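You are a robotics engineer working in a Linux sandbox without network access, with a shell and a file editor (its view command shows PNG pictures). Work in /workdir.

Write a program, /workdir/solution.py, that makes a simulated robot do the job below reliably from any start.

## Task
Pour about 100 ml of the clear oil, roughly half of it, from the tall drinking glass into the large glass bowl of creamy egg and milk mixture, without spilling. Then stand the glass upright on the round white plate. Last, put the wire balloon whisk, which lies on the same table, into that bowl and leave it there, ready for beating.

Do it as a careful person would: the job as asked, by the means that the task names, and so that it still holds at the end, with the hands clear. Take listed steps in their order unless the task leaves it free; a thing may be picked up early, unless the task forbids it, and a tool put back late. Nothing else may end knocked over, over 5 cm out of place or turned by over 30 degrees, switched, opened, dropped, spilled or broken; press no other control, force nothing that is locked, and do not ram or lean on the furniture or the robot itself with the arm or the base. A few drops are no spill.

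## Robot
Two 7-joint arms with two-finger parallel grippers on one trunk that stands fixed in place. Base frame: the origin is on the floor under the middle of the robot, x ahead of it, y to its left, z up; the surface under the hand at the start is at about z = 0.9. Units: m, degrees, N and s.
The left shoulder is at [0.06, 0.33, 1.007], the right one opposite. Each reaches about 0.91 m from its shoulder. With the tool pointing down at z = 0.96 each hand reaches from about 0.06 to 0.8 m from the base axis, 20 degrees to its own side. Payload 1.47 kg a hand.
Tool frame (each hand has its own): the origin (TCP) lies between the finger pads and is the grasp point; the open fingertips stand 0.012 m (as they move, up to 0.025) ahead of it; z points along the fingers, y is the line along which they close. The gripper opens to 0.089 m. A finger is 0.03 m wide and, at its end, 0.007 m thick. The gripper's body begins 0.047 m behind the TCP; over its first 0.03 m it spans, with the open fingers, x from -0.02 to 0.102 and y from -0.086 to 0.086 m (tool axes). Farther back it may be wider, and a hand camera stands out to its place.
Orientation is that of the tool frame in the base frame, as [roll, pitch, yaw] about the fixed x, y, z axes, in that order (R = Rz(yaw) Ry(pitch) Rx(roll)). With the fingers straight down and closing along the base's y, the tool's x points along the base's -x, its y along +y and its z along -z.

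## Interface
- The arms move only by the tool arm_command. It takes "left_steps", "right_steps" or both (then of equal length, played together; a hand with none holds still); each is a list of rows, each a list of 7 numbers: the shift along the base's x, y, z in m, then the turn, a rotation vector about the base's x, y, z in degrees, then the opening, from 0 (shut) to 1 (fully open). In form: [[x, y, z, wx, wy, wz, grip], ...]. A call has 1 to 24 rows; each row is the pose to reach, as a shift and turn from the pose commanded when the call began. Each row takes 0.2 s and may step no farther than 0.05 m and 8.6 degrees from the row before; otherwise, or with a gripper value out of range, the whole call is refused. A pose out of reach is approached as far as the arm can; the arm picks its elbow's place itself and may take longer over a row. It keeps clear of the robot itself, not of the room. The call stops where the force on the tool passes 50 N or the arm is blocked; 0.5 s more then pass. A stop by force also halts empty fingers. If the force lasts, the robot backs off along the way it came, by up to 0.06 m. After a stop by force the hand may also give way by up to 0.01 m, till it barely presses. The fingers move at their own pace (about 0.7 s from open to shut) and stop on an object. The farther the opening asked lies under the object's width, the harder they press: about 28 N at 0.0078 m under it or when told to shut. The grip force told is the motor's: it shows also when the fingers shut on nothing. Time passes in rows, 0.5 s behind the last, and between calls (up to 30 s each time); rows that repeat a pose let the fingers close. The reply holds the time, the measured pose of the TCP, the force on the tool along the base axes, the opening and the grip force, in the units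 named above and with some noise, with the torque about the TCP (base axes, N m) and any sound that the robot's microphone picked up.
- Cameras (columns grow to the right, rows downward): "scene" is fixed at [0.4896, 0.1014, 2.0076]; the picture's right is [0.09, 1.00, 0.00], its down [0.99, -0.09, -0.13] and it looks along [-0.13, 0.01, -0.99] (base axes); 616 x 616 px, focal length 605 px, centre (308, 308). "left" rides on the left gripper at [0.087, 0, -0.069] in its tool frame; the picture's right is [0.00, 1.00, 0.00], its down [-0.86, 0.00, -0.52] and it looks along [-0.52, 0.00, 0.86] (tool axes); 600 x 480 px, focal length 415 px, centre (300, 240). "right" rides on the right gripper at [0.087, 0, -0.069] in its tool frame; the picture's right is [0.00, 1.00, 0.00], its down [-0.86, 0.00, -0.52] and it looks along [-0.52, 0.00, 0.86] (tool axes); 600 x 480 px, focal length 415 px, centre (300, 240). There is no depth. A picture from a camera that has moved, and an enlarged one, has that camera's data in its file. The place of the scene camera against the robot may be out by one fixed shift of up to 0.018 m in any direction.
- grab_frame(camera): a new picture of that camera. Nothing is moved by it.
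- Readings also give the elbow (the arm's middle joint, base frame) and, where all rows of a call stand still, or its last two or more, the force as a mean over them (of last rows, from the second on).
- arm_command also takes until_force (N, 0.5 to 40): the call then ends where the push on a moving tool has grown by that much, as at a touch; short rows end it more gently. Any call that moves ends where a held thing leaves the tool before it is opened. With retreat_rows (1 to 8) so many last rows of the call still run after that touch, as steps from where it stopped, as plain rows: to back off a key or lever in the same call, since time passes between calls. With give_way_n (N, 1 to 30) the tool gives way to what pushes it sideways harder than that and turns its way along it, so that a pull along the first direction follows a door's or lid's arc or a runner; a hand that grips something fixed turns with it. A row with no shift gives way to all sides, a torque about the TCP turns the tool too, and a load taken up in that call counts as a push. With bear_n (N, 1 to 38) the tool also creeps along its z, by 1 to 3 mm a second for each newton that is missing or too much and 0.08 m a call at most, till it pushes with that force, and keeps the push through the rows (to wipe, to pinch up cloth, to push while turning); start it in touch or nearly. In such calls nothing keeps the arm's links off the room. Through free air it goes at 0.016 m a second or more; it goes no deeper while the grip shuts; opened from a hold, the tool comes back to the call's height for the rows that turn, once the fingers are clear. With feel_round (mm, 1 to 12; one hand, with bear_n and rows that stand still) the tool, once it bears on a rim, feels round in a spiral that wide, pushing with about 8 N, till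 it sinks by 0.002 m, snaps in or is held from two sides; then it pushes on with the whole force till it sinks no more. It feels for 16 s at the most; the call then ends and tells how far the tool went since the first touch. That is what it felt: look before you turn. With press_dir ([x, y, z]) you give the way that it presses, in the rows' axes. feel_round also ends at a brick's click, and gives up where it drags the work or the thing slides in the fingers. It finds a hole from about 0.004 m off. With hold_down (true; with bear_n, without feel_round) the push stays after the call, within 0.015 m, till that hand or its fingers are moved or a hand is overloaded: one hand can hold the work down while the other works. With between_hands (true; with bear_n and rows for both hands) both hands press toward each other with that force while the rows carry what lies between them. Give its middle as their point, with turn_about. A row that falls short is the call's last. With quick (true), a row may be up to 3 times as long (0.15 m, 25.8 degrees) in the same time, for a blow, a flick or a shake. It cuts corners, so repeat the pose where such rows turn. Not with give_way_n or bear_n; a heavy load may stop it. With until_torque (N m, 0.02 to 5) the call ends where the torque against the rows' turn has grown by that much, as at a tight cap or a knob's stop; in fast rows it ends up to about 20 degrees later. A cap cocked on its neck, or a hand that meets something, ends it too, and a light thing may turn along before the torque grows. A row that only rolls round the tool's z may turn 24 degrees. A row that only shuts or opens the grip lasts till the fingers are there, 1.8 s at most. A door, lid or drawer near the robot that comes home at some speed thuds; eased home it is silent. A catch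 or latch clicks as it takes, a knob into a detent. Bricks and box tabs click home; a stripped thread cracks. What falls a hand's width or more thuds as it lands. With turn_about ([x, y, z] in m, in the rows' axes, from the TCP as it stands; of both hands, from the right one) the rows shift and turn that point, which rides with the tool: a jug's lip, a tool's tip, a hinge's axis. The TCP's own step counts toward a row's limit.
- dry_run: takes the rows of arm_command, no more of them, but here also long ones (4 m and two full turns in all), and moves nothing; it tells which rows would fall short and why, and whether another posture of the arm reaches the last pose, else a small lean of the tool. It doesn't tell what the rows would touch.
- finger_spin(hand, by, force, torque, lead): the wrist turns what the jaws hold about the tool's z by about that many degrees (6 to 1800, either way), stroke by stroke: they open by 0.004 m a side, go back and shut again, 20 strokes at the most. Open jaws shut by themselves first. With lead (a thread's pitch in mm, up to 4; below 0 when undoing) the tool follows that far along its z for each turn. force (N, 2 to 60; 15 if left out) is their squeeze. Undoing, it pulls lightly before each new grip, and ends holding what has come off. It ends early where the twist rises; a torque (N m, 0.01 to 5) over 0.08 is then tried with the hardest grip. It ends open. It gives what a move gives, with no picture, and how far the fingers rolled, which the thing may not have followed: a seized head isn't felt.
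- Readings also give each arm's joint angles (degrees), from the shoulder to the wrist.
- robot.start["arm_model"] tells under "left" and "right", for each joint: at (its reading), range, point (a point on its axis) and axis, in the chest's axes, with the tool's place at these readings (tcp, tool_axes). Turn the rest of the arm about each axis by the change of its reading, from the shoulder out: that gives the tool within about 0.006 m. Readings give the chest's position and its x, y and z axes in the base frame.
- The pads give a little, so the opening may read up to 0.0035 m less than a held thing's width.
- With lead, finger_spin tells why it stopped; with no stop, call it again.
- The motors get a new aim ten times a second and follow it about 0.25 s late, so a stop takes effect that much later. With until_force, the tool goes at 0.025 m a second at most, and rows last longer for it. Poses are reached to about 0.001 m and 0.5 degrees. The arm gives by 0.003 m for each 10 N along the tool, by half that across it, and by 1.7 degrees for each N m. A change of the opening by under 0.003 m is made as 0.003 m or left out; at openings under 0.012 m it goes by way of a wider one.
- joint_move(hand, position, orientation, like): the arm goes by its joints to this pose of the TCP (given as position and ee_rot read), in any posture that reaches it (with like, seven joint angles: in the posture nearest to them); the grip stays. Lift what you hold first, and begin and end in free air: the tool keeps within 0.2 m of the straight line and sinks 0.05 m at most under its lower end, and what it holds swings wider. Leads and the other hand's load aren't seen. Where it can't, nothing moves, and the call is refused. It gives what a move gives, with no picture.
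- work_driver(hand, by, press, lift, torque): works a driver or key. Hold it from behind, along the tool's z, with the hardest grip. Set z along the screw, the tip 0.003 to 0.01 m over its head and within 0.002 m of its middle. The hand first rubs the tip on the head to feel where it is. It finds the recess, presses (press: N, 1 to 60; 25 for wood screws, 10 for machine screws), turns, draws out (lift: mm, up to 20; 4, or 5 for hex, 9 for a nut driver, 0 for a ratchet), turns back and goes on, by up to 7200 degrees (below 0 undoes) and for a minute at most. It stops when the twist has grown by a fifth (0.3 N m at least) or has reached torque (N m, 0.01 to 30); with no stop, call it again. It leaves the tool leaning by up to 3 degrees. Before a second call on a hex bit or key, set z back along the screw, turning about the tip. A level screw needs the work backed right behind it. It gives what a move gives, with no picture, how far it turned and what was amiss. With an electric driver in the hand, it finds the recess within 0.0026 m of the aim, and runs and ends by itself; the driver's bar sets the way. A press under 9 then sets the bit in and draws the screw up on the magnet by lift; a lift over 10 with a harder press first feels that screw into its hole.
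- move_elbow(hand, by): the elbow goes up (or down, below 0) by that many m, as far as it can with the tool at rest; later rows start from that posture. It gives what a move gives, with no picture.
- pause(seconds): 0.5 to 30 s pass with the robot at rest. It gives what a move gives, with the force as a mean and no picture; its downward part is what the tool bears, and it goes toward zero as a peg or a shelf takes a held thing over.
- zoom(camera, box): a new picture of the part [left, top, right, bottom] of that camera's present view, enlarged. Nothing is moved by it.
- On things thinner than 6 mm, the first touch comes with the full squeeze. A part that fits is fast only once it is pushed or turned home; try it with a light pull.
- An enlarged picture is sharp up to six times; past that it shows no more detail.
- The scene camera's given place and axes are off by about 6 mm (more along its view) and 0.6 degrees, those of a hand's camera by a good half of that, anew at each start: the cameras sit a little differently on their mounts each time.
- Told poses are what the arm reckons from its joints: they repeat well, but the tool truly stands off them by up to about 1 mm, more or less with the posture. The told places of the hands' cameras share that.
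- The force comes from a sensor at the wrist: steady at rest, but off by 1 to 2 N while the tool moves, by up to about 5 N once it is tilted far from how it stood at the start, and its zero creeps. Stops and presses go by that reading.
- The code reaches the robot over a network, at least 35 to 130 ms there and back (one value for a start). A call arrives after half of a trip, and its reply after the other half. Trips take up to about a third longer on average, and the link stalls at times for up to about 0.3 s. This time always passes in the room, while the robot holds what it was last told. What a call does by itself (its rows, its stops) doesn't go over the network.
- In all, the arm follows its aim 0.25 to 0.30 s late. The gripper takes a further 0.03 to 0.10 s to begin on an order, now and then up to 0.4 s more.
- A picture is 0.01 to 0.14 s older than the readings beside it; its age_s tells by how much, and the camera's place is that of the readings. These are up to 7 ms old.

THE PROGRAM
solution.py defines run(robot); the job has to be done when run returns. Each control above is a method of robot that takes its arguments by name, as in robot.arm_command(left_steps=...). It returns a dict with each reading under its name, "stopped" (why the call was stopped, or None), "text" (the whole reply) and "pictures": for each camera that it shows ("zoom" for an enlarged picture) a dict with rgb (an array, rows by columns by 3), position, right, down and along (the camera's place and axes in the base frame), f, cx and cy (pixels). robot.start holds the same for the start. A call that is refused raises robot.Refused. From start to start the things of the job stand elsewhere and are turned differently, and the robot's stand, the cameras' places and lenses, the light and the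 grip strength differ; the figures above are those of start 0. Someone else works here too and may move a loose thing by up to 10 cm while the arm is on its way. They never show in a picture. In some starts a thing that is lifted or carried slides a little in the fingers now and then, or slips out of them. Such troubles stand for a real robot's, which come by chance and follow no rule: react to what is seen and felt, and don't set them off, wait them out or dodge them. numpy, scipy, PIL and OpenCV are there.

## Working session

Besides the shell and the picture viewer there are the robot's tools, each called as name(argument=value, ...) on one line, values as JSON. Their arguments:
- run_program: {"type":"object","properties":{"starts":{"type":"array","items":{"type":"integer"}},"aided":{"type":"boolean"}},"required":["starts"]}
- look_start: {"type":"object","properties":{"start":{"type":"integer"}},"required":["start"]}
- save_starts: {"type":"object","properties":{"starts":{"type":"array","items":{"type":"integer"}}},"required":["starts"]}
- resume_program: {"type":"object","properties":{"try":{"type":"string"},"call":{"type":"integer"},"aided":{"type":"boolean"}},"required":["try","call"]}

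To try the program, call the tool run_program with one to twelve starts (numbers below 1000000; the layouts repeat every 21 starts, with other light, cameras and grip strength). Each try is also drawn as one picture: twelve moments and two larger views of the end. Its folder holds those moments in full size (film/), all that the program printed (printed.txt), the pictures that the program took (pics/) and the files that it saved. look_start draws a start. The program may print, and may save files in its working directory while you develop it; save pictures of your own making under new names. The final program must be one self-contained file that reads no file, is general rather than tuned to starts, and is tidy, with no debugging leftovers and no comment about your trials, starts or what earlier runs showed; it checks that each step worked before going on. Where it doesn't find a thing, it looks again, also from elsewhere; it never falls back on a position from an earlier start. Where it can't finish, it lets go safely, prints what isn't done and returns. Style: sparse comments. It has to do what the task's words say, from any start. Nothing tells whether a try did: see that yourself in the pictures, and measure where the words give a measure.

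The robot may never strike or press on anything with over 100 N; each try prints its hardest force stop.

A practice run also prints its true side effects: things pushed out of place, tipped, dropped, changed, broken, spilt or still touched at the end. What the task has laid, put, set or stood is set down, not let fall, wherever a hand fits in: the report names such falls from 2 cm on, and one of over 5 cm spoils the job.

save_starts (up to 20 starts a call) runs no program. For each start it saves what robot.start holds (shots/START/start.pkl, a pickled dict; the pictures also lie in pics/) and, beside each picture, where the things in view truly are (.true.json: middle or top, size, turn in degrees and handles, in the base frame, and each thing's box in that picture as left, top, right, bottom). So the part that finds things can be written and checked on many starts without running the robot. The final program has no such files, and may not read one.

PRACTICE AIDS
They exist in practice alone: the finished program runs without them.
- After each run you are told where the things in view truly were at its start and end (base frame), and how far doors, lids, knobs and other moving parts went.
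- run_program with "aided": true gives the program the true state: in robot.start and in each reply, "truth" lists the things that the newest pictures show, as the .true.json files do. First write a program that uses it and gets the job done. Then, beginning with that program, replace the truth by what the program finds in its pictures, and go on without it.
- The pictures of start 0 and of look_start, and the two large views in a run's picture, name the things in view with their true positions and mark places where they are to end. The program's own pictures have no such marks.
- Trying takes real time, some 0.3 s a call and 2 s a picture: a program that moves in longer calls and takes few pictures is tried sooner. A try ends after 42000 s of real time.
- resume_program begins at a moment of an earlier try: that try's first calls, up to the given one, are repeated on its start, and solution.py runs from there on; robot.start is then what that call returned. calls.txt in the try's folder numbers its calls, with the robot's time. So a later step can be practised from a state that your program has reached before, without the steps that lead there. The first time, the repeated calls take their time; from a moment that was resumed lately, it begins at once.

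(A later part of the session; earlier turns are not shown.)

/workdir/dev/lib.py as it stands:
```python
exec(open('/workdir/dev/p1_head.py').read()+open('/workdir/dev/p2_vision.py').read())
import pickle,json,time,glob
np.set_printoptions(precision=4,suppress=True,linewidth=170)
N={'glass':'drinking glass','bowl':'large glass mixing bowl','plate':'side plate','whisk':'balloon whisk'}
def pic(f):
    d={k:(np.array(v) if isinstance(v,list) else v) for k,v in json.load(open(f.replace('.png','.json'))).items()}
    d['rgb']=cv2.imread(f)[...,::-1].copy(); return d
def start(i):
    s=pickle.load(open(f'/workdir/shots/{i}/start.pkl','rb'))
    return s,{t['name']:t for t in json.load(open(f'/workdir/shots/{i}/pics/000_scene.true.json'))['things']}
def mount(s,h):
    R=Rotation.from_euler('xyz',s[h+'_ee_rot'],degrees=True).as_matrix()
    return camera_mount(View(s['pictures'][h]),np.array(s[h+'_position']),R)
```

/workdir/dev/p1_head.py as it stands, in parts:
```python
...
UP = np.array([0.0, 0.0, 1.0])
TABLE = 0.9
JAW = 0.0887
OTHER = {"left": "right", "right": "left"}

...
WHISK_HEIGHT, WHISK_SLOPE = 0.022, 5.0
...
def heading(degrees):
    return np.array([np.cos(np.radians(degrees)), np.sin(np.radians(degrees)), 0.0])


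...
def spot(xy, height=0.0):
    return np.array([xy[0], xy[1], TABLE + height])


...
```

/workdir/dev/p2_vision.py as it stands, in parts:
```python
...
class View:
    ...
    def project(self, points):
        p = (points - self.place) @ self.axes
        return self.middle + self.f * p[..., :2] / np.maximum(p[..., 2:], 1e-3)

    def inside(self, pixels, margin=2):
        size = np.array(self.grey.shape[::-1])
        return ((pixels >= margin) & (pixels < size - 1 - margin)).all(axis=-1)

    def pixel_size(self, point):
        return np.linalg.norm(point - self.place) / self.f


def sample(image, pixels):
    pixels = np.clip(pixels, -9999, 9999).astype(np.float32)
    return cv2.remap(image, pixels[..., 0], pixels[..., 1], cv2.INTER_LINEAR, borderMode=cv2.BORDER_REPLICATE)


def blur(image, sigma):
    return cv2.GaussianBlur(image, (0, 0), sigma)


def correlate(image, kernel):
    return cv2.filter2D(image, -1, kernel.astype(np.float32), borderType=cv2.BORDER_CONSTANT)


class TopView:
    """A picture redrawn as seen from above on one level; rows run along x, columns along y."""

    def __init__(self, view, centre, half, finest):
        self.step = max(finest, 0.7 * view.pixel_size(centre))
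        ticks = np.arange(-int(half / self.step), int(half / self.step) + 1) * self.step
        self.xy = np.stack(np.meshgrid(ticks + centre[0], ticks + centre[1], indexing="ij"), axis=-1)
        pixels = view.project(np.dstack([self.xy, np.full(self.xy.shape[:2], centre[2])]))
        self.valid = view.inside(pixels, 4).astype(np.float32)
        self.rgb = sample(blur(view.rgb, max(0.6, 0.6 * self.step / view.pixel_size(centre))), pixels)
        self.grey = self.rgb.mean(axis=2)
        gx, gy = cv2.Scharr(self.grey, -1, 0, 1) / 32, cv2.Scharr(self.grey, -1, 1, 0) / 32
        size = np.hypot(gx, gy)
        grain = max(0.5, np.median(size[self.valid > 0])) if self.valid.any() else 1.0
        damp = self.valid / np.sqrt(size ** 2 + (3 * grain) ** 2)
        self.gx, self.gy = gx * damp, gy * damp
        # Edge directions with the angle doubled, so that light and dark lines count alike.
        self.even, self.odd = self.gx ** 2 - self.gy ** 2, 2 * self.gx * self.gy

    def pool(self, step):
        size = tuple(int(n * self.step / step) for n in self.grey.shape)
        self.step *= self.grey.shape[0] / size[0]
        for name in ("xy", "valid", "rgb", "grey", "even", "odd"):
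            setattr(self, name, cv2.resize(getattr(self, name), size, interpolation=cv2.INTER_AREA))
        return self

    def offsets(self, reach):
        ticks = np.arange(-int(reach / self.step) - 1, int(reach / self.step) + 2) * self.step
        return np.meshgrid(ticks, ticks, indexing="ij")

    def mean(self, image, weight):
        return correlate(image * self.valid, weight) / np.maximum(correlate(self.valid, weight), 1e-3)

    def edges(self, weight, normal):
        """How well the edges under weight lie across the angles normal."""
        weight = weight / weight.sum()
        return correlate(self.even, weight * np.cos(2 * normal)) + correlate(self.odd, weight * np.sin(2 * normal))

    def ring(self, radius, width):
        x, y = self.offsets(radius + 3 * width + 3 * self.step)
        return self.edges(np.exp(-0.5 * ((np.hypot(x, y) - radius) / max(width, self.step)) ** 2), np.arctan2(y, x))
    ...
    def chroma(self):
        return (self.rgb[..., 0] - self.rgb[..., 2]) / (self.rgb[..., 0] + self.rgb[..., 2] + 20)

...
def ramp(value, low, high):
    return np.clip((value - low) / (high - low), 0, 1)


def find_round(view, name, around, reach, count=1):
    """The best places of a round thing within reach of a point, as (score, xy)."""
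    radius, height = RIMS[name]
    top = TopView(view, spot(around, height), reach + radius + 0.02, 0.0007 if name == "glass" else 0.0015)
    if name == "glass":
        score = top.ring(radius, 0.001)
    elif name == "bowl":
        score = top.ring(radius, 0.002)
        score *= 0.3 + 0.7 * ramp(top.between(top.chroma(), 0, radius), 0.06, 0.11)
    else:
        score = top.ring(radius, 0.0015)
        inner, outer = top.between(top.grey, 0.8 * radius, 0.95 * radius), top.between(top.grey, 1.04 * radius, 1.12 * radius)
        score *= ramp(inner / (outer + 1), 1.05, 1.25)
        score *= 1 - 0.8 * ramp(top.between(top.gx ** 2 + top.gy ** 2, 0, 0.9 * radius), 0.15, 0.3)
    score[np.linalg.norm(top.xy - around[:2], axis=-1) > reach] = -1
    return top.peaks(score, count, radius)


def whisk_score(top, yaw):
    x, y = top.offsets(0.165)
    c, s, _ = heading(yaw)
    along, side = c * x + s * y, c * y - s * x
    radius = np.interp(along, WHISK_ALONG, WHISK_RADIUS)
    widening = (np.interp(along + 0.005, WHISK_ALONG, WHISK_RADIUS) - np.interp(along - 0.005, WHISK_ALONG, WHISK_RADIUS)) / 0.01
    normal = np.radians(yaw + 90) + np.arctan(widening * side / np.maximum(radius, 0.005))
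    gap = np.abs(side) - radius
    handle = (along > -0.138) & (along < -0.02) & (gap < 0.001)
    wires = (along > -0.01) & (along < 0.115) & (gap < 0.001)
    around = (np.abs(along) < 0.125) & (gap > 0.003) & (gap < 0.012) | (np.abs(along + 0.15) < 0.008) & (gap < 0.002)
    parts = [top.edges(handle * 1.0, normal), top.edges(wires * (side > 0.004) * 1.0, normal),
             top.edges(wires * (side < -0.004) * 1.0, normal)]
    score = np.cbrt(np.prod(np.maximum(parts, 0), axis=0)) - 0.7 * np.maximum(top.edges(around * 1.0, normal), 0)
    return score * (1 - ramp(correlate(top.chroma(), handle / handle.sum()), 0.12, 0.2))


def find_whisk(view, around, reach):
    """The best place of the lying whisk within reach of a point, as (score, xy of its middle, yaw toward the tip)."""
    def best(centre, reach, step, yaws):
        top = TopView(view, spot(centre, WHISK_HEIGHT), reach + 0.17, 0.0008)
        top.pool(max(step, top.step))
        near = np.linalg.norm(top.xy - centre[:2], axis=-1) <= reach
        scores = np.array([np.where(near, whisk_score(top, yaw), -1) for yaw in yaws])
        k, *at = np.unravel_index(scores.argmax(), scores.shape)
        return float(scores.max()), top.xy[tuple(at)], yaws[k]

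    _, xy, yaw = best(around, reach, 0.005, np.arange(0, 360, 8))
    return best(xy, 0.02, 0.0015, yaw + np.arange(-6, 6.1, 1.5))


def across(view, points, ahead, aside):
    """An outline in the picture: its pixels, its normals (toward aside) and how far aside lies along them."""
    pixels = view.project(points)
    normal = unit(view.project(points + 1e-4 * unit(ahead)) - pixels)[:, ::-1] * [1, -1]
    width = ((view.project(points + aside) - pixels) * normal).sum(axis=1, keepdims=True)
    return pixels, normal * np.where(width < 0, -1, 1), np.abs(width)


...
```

```bash
cd /workdir && python3 - <<'EOF'
s=open('dev/p2_vision.py').read()
i=s.index('class TopView'); j=s.index('    def offsets')
s=s[:i]+'''class TopView:
    """A picture redrawn as seen from above on one level; rows run along x, columns along y.

    even and odd hold the direction of its edges (or thin lines) with the angle doubled, so that light
    and dark ones count alike; busy is their strength, from 0 to 1.
    """

    def __init__(self, view, centre, half, finest, slope=(0.0, 0.0), lines=False):
        self.step = max(finest, 0.7 * view.pixel_size(centre))
        ticks = np.arange(-int(half / self.step), int(half / self.step) + 1) * self.step
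        self.xy = np.stack(np.meshgrid(ticks + centre[0], ticks + centre[1], indexing="ij"), axis=-1)
        pixels = view.project(np.dstack([self.xy, centre[2] + (self.xy - centre[:2]) @ slope]))
        self.valid = view.inside(pixels, 4).astype(np.float32)
        self.rgb = sample(blur(view.rgb, max(0.6, 0.6 * self.step / view.pixel_size(centre))), pixels)
        self.grey = self.rgb.mean(axis=2)
        if lines:
            xx, yy, xy = (cv2.Sobel(blur(self.grey, 0.7), -1, *order) / 4 for order in ((0, 2), (2, 0), (1, 1)))
            field = (xx - yy + 2j * xy) * np.sign(xx + yy)
            field *= np.abs(field)
        else:
            field = ((cv2.Scharr(self.grey, -1, 0, 1) + 1j * cv2.Scharr(self.grey, -1, 1, 0)) / 32) ** 2
        grain = max(0.25, np.median(np.abs(field)[self.valid > 0])) if self.valid.any() else 1.0
        field *= self.valid / (np.abs(field) + 9 * grain)
        self.even, self.odd, self.busy = (a.astype(np.float32) for a in (field.real, field.imag, np.abs(field)))

    def pool(self, step):
        size = tuple(int(n * self.step / max(step, self.step)) for n in self.grey.shape)
        self.step *= self.grey.shape[0] / size[0]
        for name in ("xy", "valid", "rgb", "grey", "even", "odd", "busy"):
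            setattr(self, name, cv2.resize(getattr(self, name), size, interpolation=cv2.INTER_AREA))
        return self

'''+s[j:]
s=s.replace('top.gx ** 2 + top.gy ** 2','top.busy')
i=s.index('    handle = (along'); j=s.index('def across(')
s=s[:i]+'''    handle = (along > -0.138) & (along < -0.02) & (gap < 0.001)
    wires = (along > -0.01) & (along < 0.12) & (gap < 0.001)
    around = (np.abs(along) < 0.14) & (gap > 0.004) & (gap < 0.025)
    ends = (np.abs(np.abs(along) - 0.151) < 0.007) & (np.abs(side) < 0.012)
    grip, *fan = (np.maximum(top.edges(part * 1.0, normal), 0) for part in
                  (handle, wires & (side > 0.003), wires & (side < -0.003)))
    score = grip ** 0.2 * (fan[0] * fan[1]) ** 0.4
    score -= correlate(np.maximum(top.busy - 0.15, 0), 1.2 * around / around.sum() + 0.2 * ends / ends.sum())
    return score * (1 - ramp(correlate(top.chroma(), handle / handle.sum()), 0.12, 0.2))


def find_whisk(view, around, reach):
    """The best place of the lying whisk within reach of a point, as (score, xy of its middle, yaw toward the tip)."""
    def best(centre, reach, step, yaws, slope):
        top = TopView(view, spot(centre, WHISK_HEIGHT), reach + 0.17, 0.0008, slope, lines=True).pool(step)
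        near = np.linalg.norm(top.xy - centre[:2], axis=-1) <= reach
        scores = np.array([np.where(near, whisk_score(top, yaw), -1) for yaw in yaws])
        k, *at = np.unravel_index(scores.argmax(), scores.shape)
        return float(scores.max()), top.xy[tuple(at)], yaws[k]

    _, xy, yaw = best(around, reach, 0.005, np.arange(0, 360, 8), np.zeros(2))
    return best(xy, 0.025, 0.0015, yaw + np.arange(-6, 6.1, 1.5), np.tan(np.radians(WHISK_SLOPE)) * heading(yaw)[:2])


'''+s[j:]
open('dev/p2_vision.py','w').write(s)
EOF
cat > /tmp/t.py <<'EOF'
exec(open('dev/lib.py').read())
import sys
for i in range(int(sys.argv[1]),40,2):
    s,T=start(i); t=time.time()
    v=View(s['pictures']['scene']); w=np.array(T[N['whisk']]['centre'])[:2]
    b=find_round(v,'bowl',np.array([.6,0]),0.7)[0][1]-T[N['bowl']]['centre'][:2]
    p=find_round(v,'plate',np.array([.6,0]),0.7,2)
    f=find_whisk(v,np.array([.6,0]),0.7); t=time.time()-t
    g=find_whisk(v,np.array([.6,-.4]),0.5)
    h=find_whisk(View(s['pictures']['left'],mount(s,'left')[0]),w,0.15)
    print(i,round(f[0],2),((f[1]-w-b)*1000).round(),f[2],'other',round(g[0],2),'hand',round(h[0],2),((h[1]-w)*1000).round(),h[2],'plate',round(p[0][0],2),((p[0][1]-b-T[N['plate']]['centre'][:2])*1000).round(),round(p[1][0],2),round(t,1))
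EOF
export OMP_NUM_THREADS=1 OPENBLAS_NUM_THREADS=1; timeout 500 python3 -u /tmp/t.py 0 > /tmp/o0 & timeout 500 python3 -u /tmp/t.py 1 > /tmp/o1; wait; sort -n /tmp/o0 /tmp/o1
```

```text
0 0.25 [-410. -610.] 217.5 other 0.2 hand 0.39 [1. 0.] 1.5 plate 0.88 [7. 1.] 0.3 5.2
1 0.2 [-291. -119.] 265.5 other 0.17 hand 0.35 [-0. -3.] -1.5 plate 0.74 [-7. -3.] 0.14 5.2
2 0.29 [-474. -660.] 208.0 other 0.19 hand 0.34 [ 4. -2.] 1.5 plate 0.9 [-3. -0.] 0.41 5.3
3 0.37 [-289. -728.] 270.5 other 0.38 hand 0.31 [-11.  -0.] 2.0 plate 0.93 [1. 5.] 0.36 5.1
4 0.42 [ 2. -0.] 0.0 other 0.29 hand 0.16 [-26.   4.] 189.0 plate 0.94 [-1.  2.] 0.33 5.1
5 0.22 [-234. -204.] 270.5 other 0.2 hand 0.27 [-12.  -5.] 0.0 plate 0.91 [2. 3.] 0.18 5.2
6 0.21 [-164. -271.] 267.0 other 0.21 hand 0.42 [ 4. -1.] 2.0 plate 0.84 [-4.  0.] 0.24 5.4
7 0.35 [-3.  1.] 1.5 other 0.17 hand 0.34 [-1. -4.] 0.0 plate 0.94 [-2.  3.] 0.18 5.3
8 0.4 [-0.  3.] 0.0 other 0.31 hand 0.36 [ 5. -2.] 0.0 plate 0.63 [-3.  0.] 0.3 5.4
9 0.37 [ 1. -2.] 0.0 other 0.24 hand 0.37 [1. 1.] 2.0 plate 0.58 [1. 2.] 0.39 5.3
10 0.26 [-158. -659.] 272.0 other 0.27 hand 0.38 [ 3. -1.] 2.0 plate 0.94 [2. 1.] 0.19 5.2
11 0.28 [-326. -265.] 268.5 other 0.28 hand 0.17 [-21.  -3.] -1.5 plate 0.92 [3. 6.] 0.24 4.7
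12 0.22 [-215. -214.] 88.0 other 0.2 hand 0.33 [-0.  1.] 0.0 plate 0.91 [0. 0.] 0.31 5.3
13 0.33 [-2. -5.] 0.0 other 0.14 hand 0.38 [-2. -2.] 1.5 plate 0.49 [5. 1.] 0.26 5.2
14 0.24 [-259. -208.] 270.0 other 0.13 hand 0.32 [3. 0.] 0.0 plate 0.78 [ 1. -8.] 0.25 5.2
15 0.37 [ 4. -2.] 0.0 other 0.23 hand 0.32 [-13.  -2.] 1.5 plate 0.93 [-2.  3.] 0.33 5.3
16 0.21 [-214. -721.] 272.0 other 0.2 hand 0.36 [-3.  1.] 2.0 plate 0.86 [ 3. -5.] 0.29 5.0
17 0.18 [-160. -884.] 272.0 other 0.18 hand 0.34 [ 1. -1.] 5.0 plate 0.88 [2. 3.] 0.19 5.1
18 0.3 [ 0. -3.] 1.5 other 0.21 hand 0.36 [2. 2.] 0.0 plate 0.85 [-3. -3.] 0.22 4.9
19 0.33 [ 2. -3.] -1.5 other 0.14 hand 0.3 [-15.  -5.] 1.5 plate 0.88 [-4.  7.] 0.36 5.0
20 0.27 [-407. -868.] 16.0 other 0.21 hand 0.35 [-1. -0.] 2.0 plate 0.94 [-6.  6.] 0.29 4.9
21 0.28 [-1. -2.] 0.0 other 0.21 hand 0.32 [ 0. -4.] 0.0 plate 0.88 [2. 3.] 0.19 5.1
22 0.27 [-599. -584.] 16.0 other 0.1 hand 0.27 [ 4. -4.] -4.5 plate 0.87 [ 0. -5.] 0.22 5.1
23 0.21 [-440. -307.] 211.0 other 0.17 hand 0.26 [-19.   0.] 1.5 plate 0.84 [-1. -3.] 0.27 5.2
24 0.48 [ 1. -2.] 0.0 other 0.32 hand 0.31 [-5.  1.] 0.0 plate 0.91 [ 4. -2.] 0.25 5.0
25 0.43 [-2. -1.] 0.0 other 0.2 hand 0.39 [ 2. -2.] -1.5 plate 0.86 [-1. -3.] 0.31 5.1
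26 0.22 [-435. -822.] 16.0 other 0.22 hand 0.35 [4. 3.] 0.0 plate 0.9 [1. 1.] 0.16 5.3
27 0.26 [-143. -585.] 278.5 other 0.26 hand 0.39 [ 2. -1.] 1.5 plate 0.93 [1. 3.] 0.31 5.0
28 0.34 [-568. -723.] 12.5 other 0.22 hand 0.4 [-2. -7.] -3.0 plate 0.96 [-3.  5.] 0.59 4.9
29 0.31 [-233. -332.] 270.5 other 0.24 hand 0.36 [ 4. -1.] 1.5 plate 0.87 [-1. -3.] 0.19 5.4
30 0.45 [ 5. -4.] 0.0 other 0.3 hand 0.31 [-2.  3.] 4.5 plate 0.74 [2. 4.] 0.47 5.1
31 0.42 [-0.  5.] -1.5 other 0.17 hand 0.35 [2. 1.] 2.0 plate 0.26 [-4. -2.] 0.22 5.1
32 0.3 [-359. -633.] 88.0 other 0.3 hand 0.16 [-26.   5.] 189.0 plate 0.91 [-4. -2.] 0.24 5.2
33 0.18 [-181. -880.] 280.0 other 0.19 hand 0.34 [ 2. -2.] 0.0 plate 0.92 [5. 6.] 0.29 5.2
34 0.34 [-217. -606.] 270.5 other 0.35 hand 0.35 [-0. -5.] 2.0 plate 0.76 [3. 4.] 0.24 5.3
35 0.25 [-486. -253.] 216.0 other 0.18 hand 0.4 [-1.  1.] 0.0 plate 0.85 [ 1. -3.] 0.3 5.0
36 0.24 [-268. -686.] 88.0 other 0.24 hand 0.35 [ 1. -3.] -3.0 plate 0.92 [1. 1.] 0.14 5.0
37 0.21 [-168. -797.] 272.0 other 0.2 hand 0.38 [ 4. -3.] 1.5 plate 0.83 [-4. -3.] 0.2 4.9
38 0.3 [-0. -3.] 0.0 other 0.15 hand 0.32 [-20.  -3.] 1.5 plate 0.86 [-5. -0.] 0.16 5.2
39 0.29 [-217. -663.] 88.0 other 0.29 hand 0.4 [ 0. -3.] 0.0 plate 0.92 [-6.  0.] 0.4 5.1
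```

```bash
cd /workdir && cat > /tmp/t2.py <<'EOF'
exec(open('dev/lib.py').read())
rows=[]
for i in (0,3,17):
    s,T=start(i); v=View(s['pictures']['scene']); w=np.array(T[N['whisk']]['centre'])[:2]
    top=TopView(v,spot([0.4,0.1],0.022),0.5,0.0008,lines=True)
    hsv=np.dstack([(np.arctan2(top.odd,top.even)/np.pi*90)%180,np.full_like(top.busy,255),top.busy*255]).astype(np.uint8)
    rows.append(np.vstack([cv2.resize(a,(620,620),interpolation=cv2.INTER_AREA) for a in (top.rgb[...,::-1].astype(np.uint8),cv2.cvtColor(hsv,cv2.COLOR_HSV2BGR))]))
    print(find_whisk(v,w,0.05))
cv2.imwrite('/tmp/a.png',np.hstack(rows))
EOF
python3 /tmp/t2.py
```

```text
(0.25779902935028076, array([0.4532, 0.4293]), np.float64(0.0))
(0.3412511944770813, array([0.5082, 0.4717]), np.float64(2.0))
(0.2822352349758148, array([0.504 , 0.4209]), np.float64(2.0))
```

View /tmp/a.png

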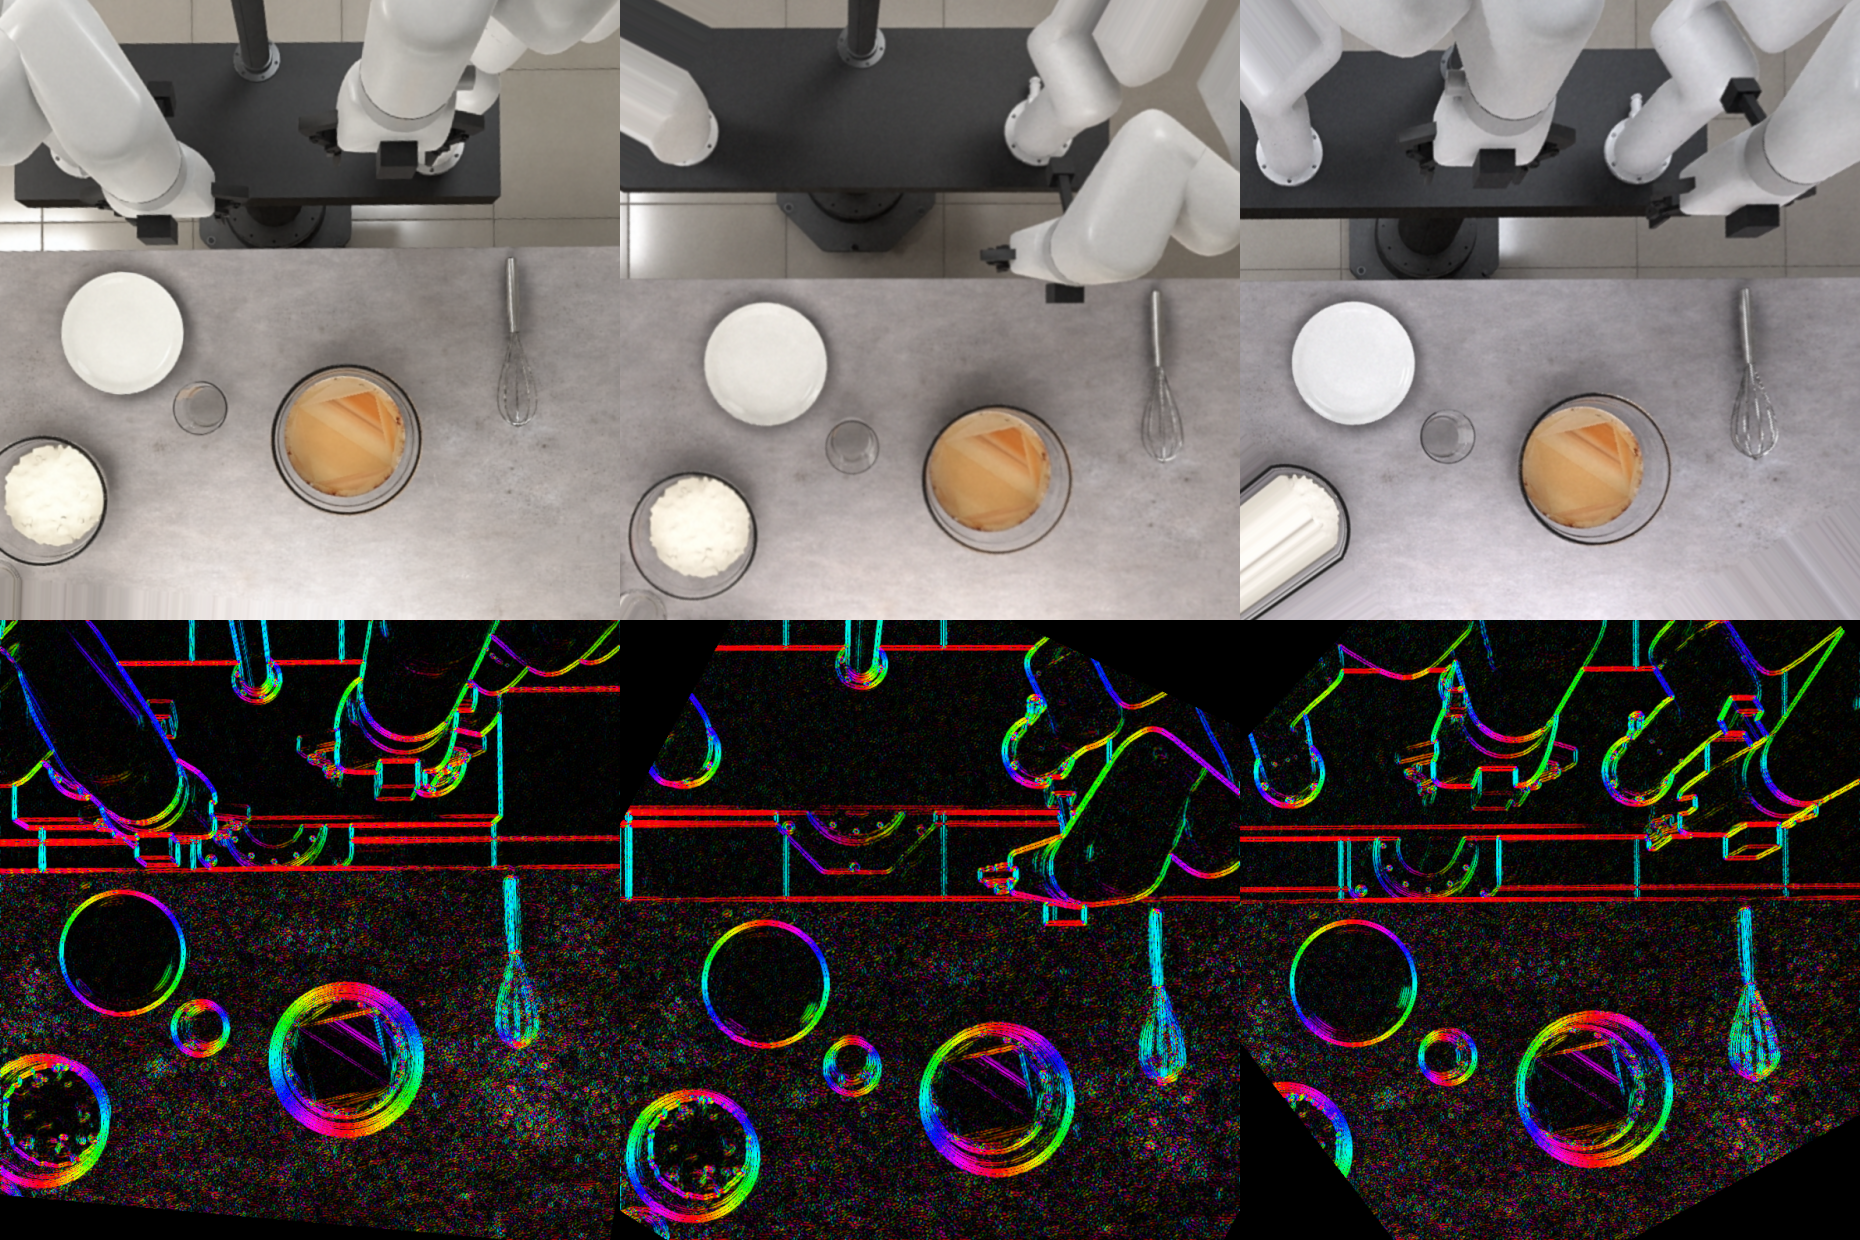

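```bash
cd /workdir && python3 - <<'EOF'
s=open('dev/p2_vision.py').read()
s=s.replace('''        self.even, self.odd, self.busy = (a.astype(np.float32) for a in (field.real, field.imag, np.abs(field)))
''','''        self.even, self.odd = field.real.astype(np.float32), field.imag.astype(np.float32)
        self.busy = np.hypot(blur(self.even, 2.5), blur(self.odd, 2.5))
''')
s=s.replace("busy is their strength, from 0 to 1.","busy tells, from 0 to 1, how strongly neighbouring ones agree.")
i=s.index('    around = (np.abs(along)'); j=s.index('    return score * (1 - ramp(correlate(top.chroma')
s=s[:i]+'''    around = (np.abs(along) < 0.13) & (gap > 0.005) & (gap < 0.025)
    beyond = (np.abs(np.abs(along) - 0.152) < 0.009) & (np.abs(side) < 0.015)
    grip, left, right, past = (np.maximum(top.edges(part * 1.0, normal), 0) for part in
                               (handle, wires & (side > 0.003), wires & (side < -0.003), beyond))
    score = grip ** 0.3 * (left * right) ** 0.35 - 0.8 * past - correlate(top.busy, 0.7 * around / around.sum())
'''+s[j:]
s=s.replace("(np.abs(along) < 0.13) & (gap > 0.005)","(np.abs(along) < 0.13) & (gap > 0.005)")
s=s.replace("0.9 * radius), 0.15, 0.3)","0.9 * radius), 0.13, 0.26)")
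s=s.replace('''        near = np.linalg.norm(top.xy - centre[:2], axis=-1) <= reach
        scores''','''        near = (np.linalg.norm(top.xy - centre[:2], axis=-1) <= reach) & (top.xy[..., 0] > NEAR_EDGE)
        scores''')
s=s.replace("    score[np.linalg.norm(top.xy - around[:2], axis=-1) > reach] = -1","    score[(np.linalg.norm(top.xy - around[:2], axis=-1) > reach) | (top.xy[..., 0] < NEAR_EDGE)] = -1")
open('dev/p2_vision.py','w').write(s)
s=open('dev/p1_head.py').read()
s=s.replace("TABLE = 0.9\n","TABLE = 0.9\nNEAR_EDGE = 0.22\n")
open('dev/p1_head.py','w').write(s)
EOF
export OMP_NUM_THREADS=1 OPENBLAS_NUM_THREADS=1; timeout 500 python3 -u /tmp/t.py 0 > /tmp/o0 & timeout 500 python3 -u /tmp/t.py 1 > /tmp/o1; wait; sort -n /tmp/o0 /tmp/o1
```

```text
0 0.34 [ 3. -7.] 0.0 other 0.27 hand 0.43 [1. 0.] 2.0 plate 0.88 [7. 1.] 0.78 5.9
1 0.38 [3. 4.] 0.0 other 0.23 hand 0.39 [ 4. -4.] -1.5 plate 0.74 [-7. -3.] 0.21 5.9
2 0.37 [ 6. -3.] -1.5 other 0.1 hand 0.37 [ 2. -2.] 1.5 plate 0.9 [-3. -0.] 0.66 6.0
3 0.41 [1. 2.] 3.0 other 0.36 hand 0.36 [-10.  -0.] 2.0 plate 0.93 [1. 5.] 0.77 5.7
4 0.5 [ 1. -0.] 0.0 other 0.25 hand 0.17 [-37.   2.] 187.5 plate 0.94 [-1.  2.] 0.54 6.1
5 0.41 [ 2. -3.] 1.5 other 0.24 hand 0.28 [-9. -4.] 1.5 plate 0.91 [2. 3.] 0.23 6.2
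6 0.32 [-2. -0.] 0.0 other 0.29 hand 0.43 [ 4. -1.] 2.0 plate 0.84 [-4.  0.] 0.66 6.2
7 0.45 [-2. -0.] 0.0 other 0.22 hand 0.42 [-3. -5.] 0.0 plate 0.94 [-2.  3.] 0.18 6.1
8 0.45 [0. 3.] 0.0 other 0.23 hand 0.4 [ 3. -3.] 0.0 plate 0.64 [-3.  0.] 0.62 6.0
9 0.42 [ 3. -2.] 0.0 other 0.25 hand 0.39 [-6. -0.] 1.5 plate 0.7 [ 283. -148.] 0.69 6.1
10 0.35 [ 1. -3.] 0.0 other 0.28 hand 0.39 [5. 0.] 3.5 plate 0.94 [2. 1.] 0.4 6.2
11 0.38 [-2.  0.] 2.0 other 0.28 hand 0.19 [-20.  -2.] -1.5 plate 0.92 [3. 6.] 0.38 5.5
12 0.36 [-6.  2.] 0.0 other 0.23 hand 0.36 [3. 3.] 3.0 plate 0.91 [0. 0.] 0.49 6.3
13 0.4 [-1. -5.] 0.0 other 0.16 hand 0.43 [-7. -1.] 1.5 plate 0.61 [5. 1.] 0.52 6.2
14 0.31 [ 2. -4.] 2.0 other 0.21 hand 0.36 [5. 0.] 0.0 plate 0.78 [ 1. -8.] 0.25 6.2
15 0.42 [ 6. -3.] -1.5 other 0.23 hand 0.35 [-9. -2.] 1.5 plate 0.93 [-2.  3.] 0.37 6.3
16 0.32 [-0.  2.] 1.5 other 0.2 hand 0.38 [-6.  2.] 1.5 plate 0.86 [ 3. -5.] 0.24 6.5
17 0.38 [ 1. -0.] 1.5 other 0.13 hand 0.37 [ 4. -1.] 5.0 plate 0.88 [2. 3.] 0.26 6.4
18 0.36 [ 2. -3.] 1.5 other 0.23 hand 0.4 [-5.  1.] 0.0 plate 0.85 [-3. -3.] 0.41 6.2
19 0.42 [ 2. -3.] -1.5 other 0.18 hand 0.32 [-13.  -5.] 1.5 plate 0.88 [-4.  7.] 0.86 6.5
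20 0.33 [4. 2.] -1.5 other 0.25 hand 0.36 [-9. -1.] 2.0 plate 0.94 [-6.  6.] 0.66 6.2
21 0.34 [ 0. -2.] 0.0 other 0.29 hand 0.32 [-7. -5.] 1.5 plate 0.88 [2. 3.] 0.29 6.4
22 0.38 [-3.  1.] 0.0 other 0.2 hand 0.32 [12. -5.] 355.0 plate 0.87 [ 0. -5.] 0.28 6.5
23 0.39 [-3.  3.] 0.0 other 0.21 hand 0.28 [-18.  -0.] 2.0 plate 0.84 [-1. -3.] 0.29 6.6
24 0.56 [-1. -4.] 0.0 other 0.23 hand 0.32 [-7. -0.] 1.5 plate 0.91 [ 4. -2.] 0.46 6.5
25 0.49 [-1. -1.] 0.0 other 0.27 hand 0.47 [ 6. -2.] -1.5 plate 0.86 [-1. -3.] 0.31 6.4
26 0.31 [ 6. -1.] -1.5 other 0.24 hand 0.37 [5. 3.] 0.0 plate 0.9 [1. 1.] 0.6 6.5
27 0.36 [ 3. -5.] 0.0 other 0.35 hand 0.4 [-0. -2.] 1.5 plate 0.93 [1. 3.] 0.59 6.7
28 0.42 [-3. -1.] -1.5 other 0.28 hand 0.46 [-1. -5.] -1.5 plate 0.96 [-3.  5.] 0.9 6.4
29 0.37 [5. 3.] 2.0 other 0.26 hand 0.41 [ 1. -1.] 2.0 plate 0.87 [-1. -3.] 0.36 6.4
30 0.51 [ 4. -4.] -1.5 other 0.24 hand 0.33 [-22.  -1.] 1.5 plate 0.86 [ 275. -148.] 0.74 6.6
31 0.5 [-2.  5.] -1.5 other 0.25 hand 0.37 [-5. -0.] 2.0 plate 0.36 [-4. -2.] 0.27 6.3
32 0.55 [2. 1.] 0.0 other 0.23 hand 0.21 [-30.   6.] 193.5 plate 0.91 [-4. -2.] 0.28 6.3
33 0.38 [ 3. -3.] 2.0 other 0.28 hand 0.37 [ 2. -1.] 1.5 plate 0.92 [5. 6.] 0.29 6.2
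34 0.5 [ 2. -5.] 0.0 other 0.24 hand 0.35 [ 1. -4.] 1.5 plate 0.76 [3. 4.] 0.66 6.5
35 0.39 [-2.  1.] 1.5 other 0.26 hand 0.42 [-5.  1.] 0.0 plate 0.85 [ 1. -3.] 0.33 6.4
36 0.3 [ 5. -4.] -1.5 other 0.21 hand 0.36 [ 2. -3.] -3.0 plate 0.92 [1. 1.] 0.52 6.1
37 0.39 [-2.  3.] 0.0 other 0.18 hand 0.42 [-3. -3.] 1.5 plate 0.83 [-4. -3.] 0.28 6.3
38 0.39 [ 1. -3.] 0.0 other 0.21 hand 0.34 [-13.  -3.] 1.5 plate 0.86 [-5. -0.] 0.28 6.2
39 0.37 [ 2. -0.] 0.0 other 0.24 hand 0.44 [-4. -3.] 0.0 plate 0.92 [-6.  0.] 0.41 6.3
```

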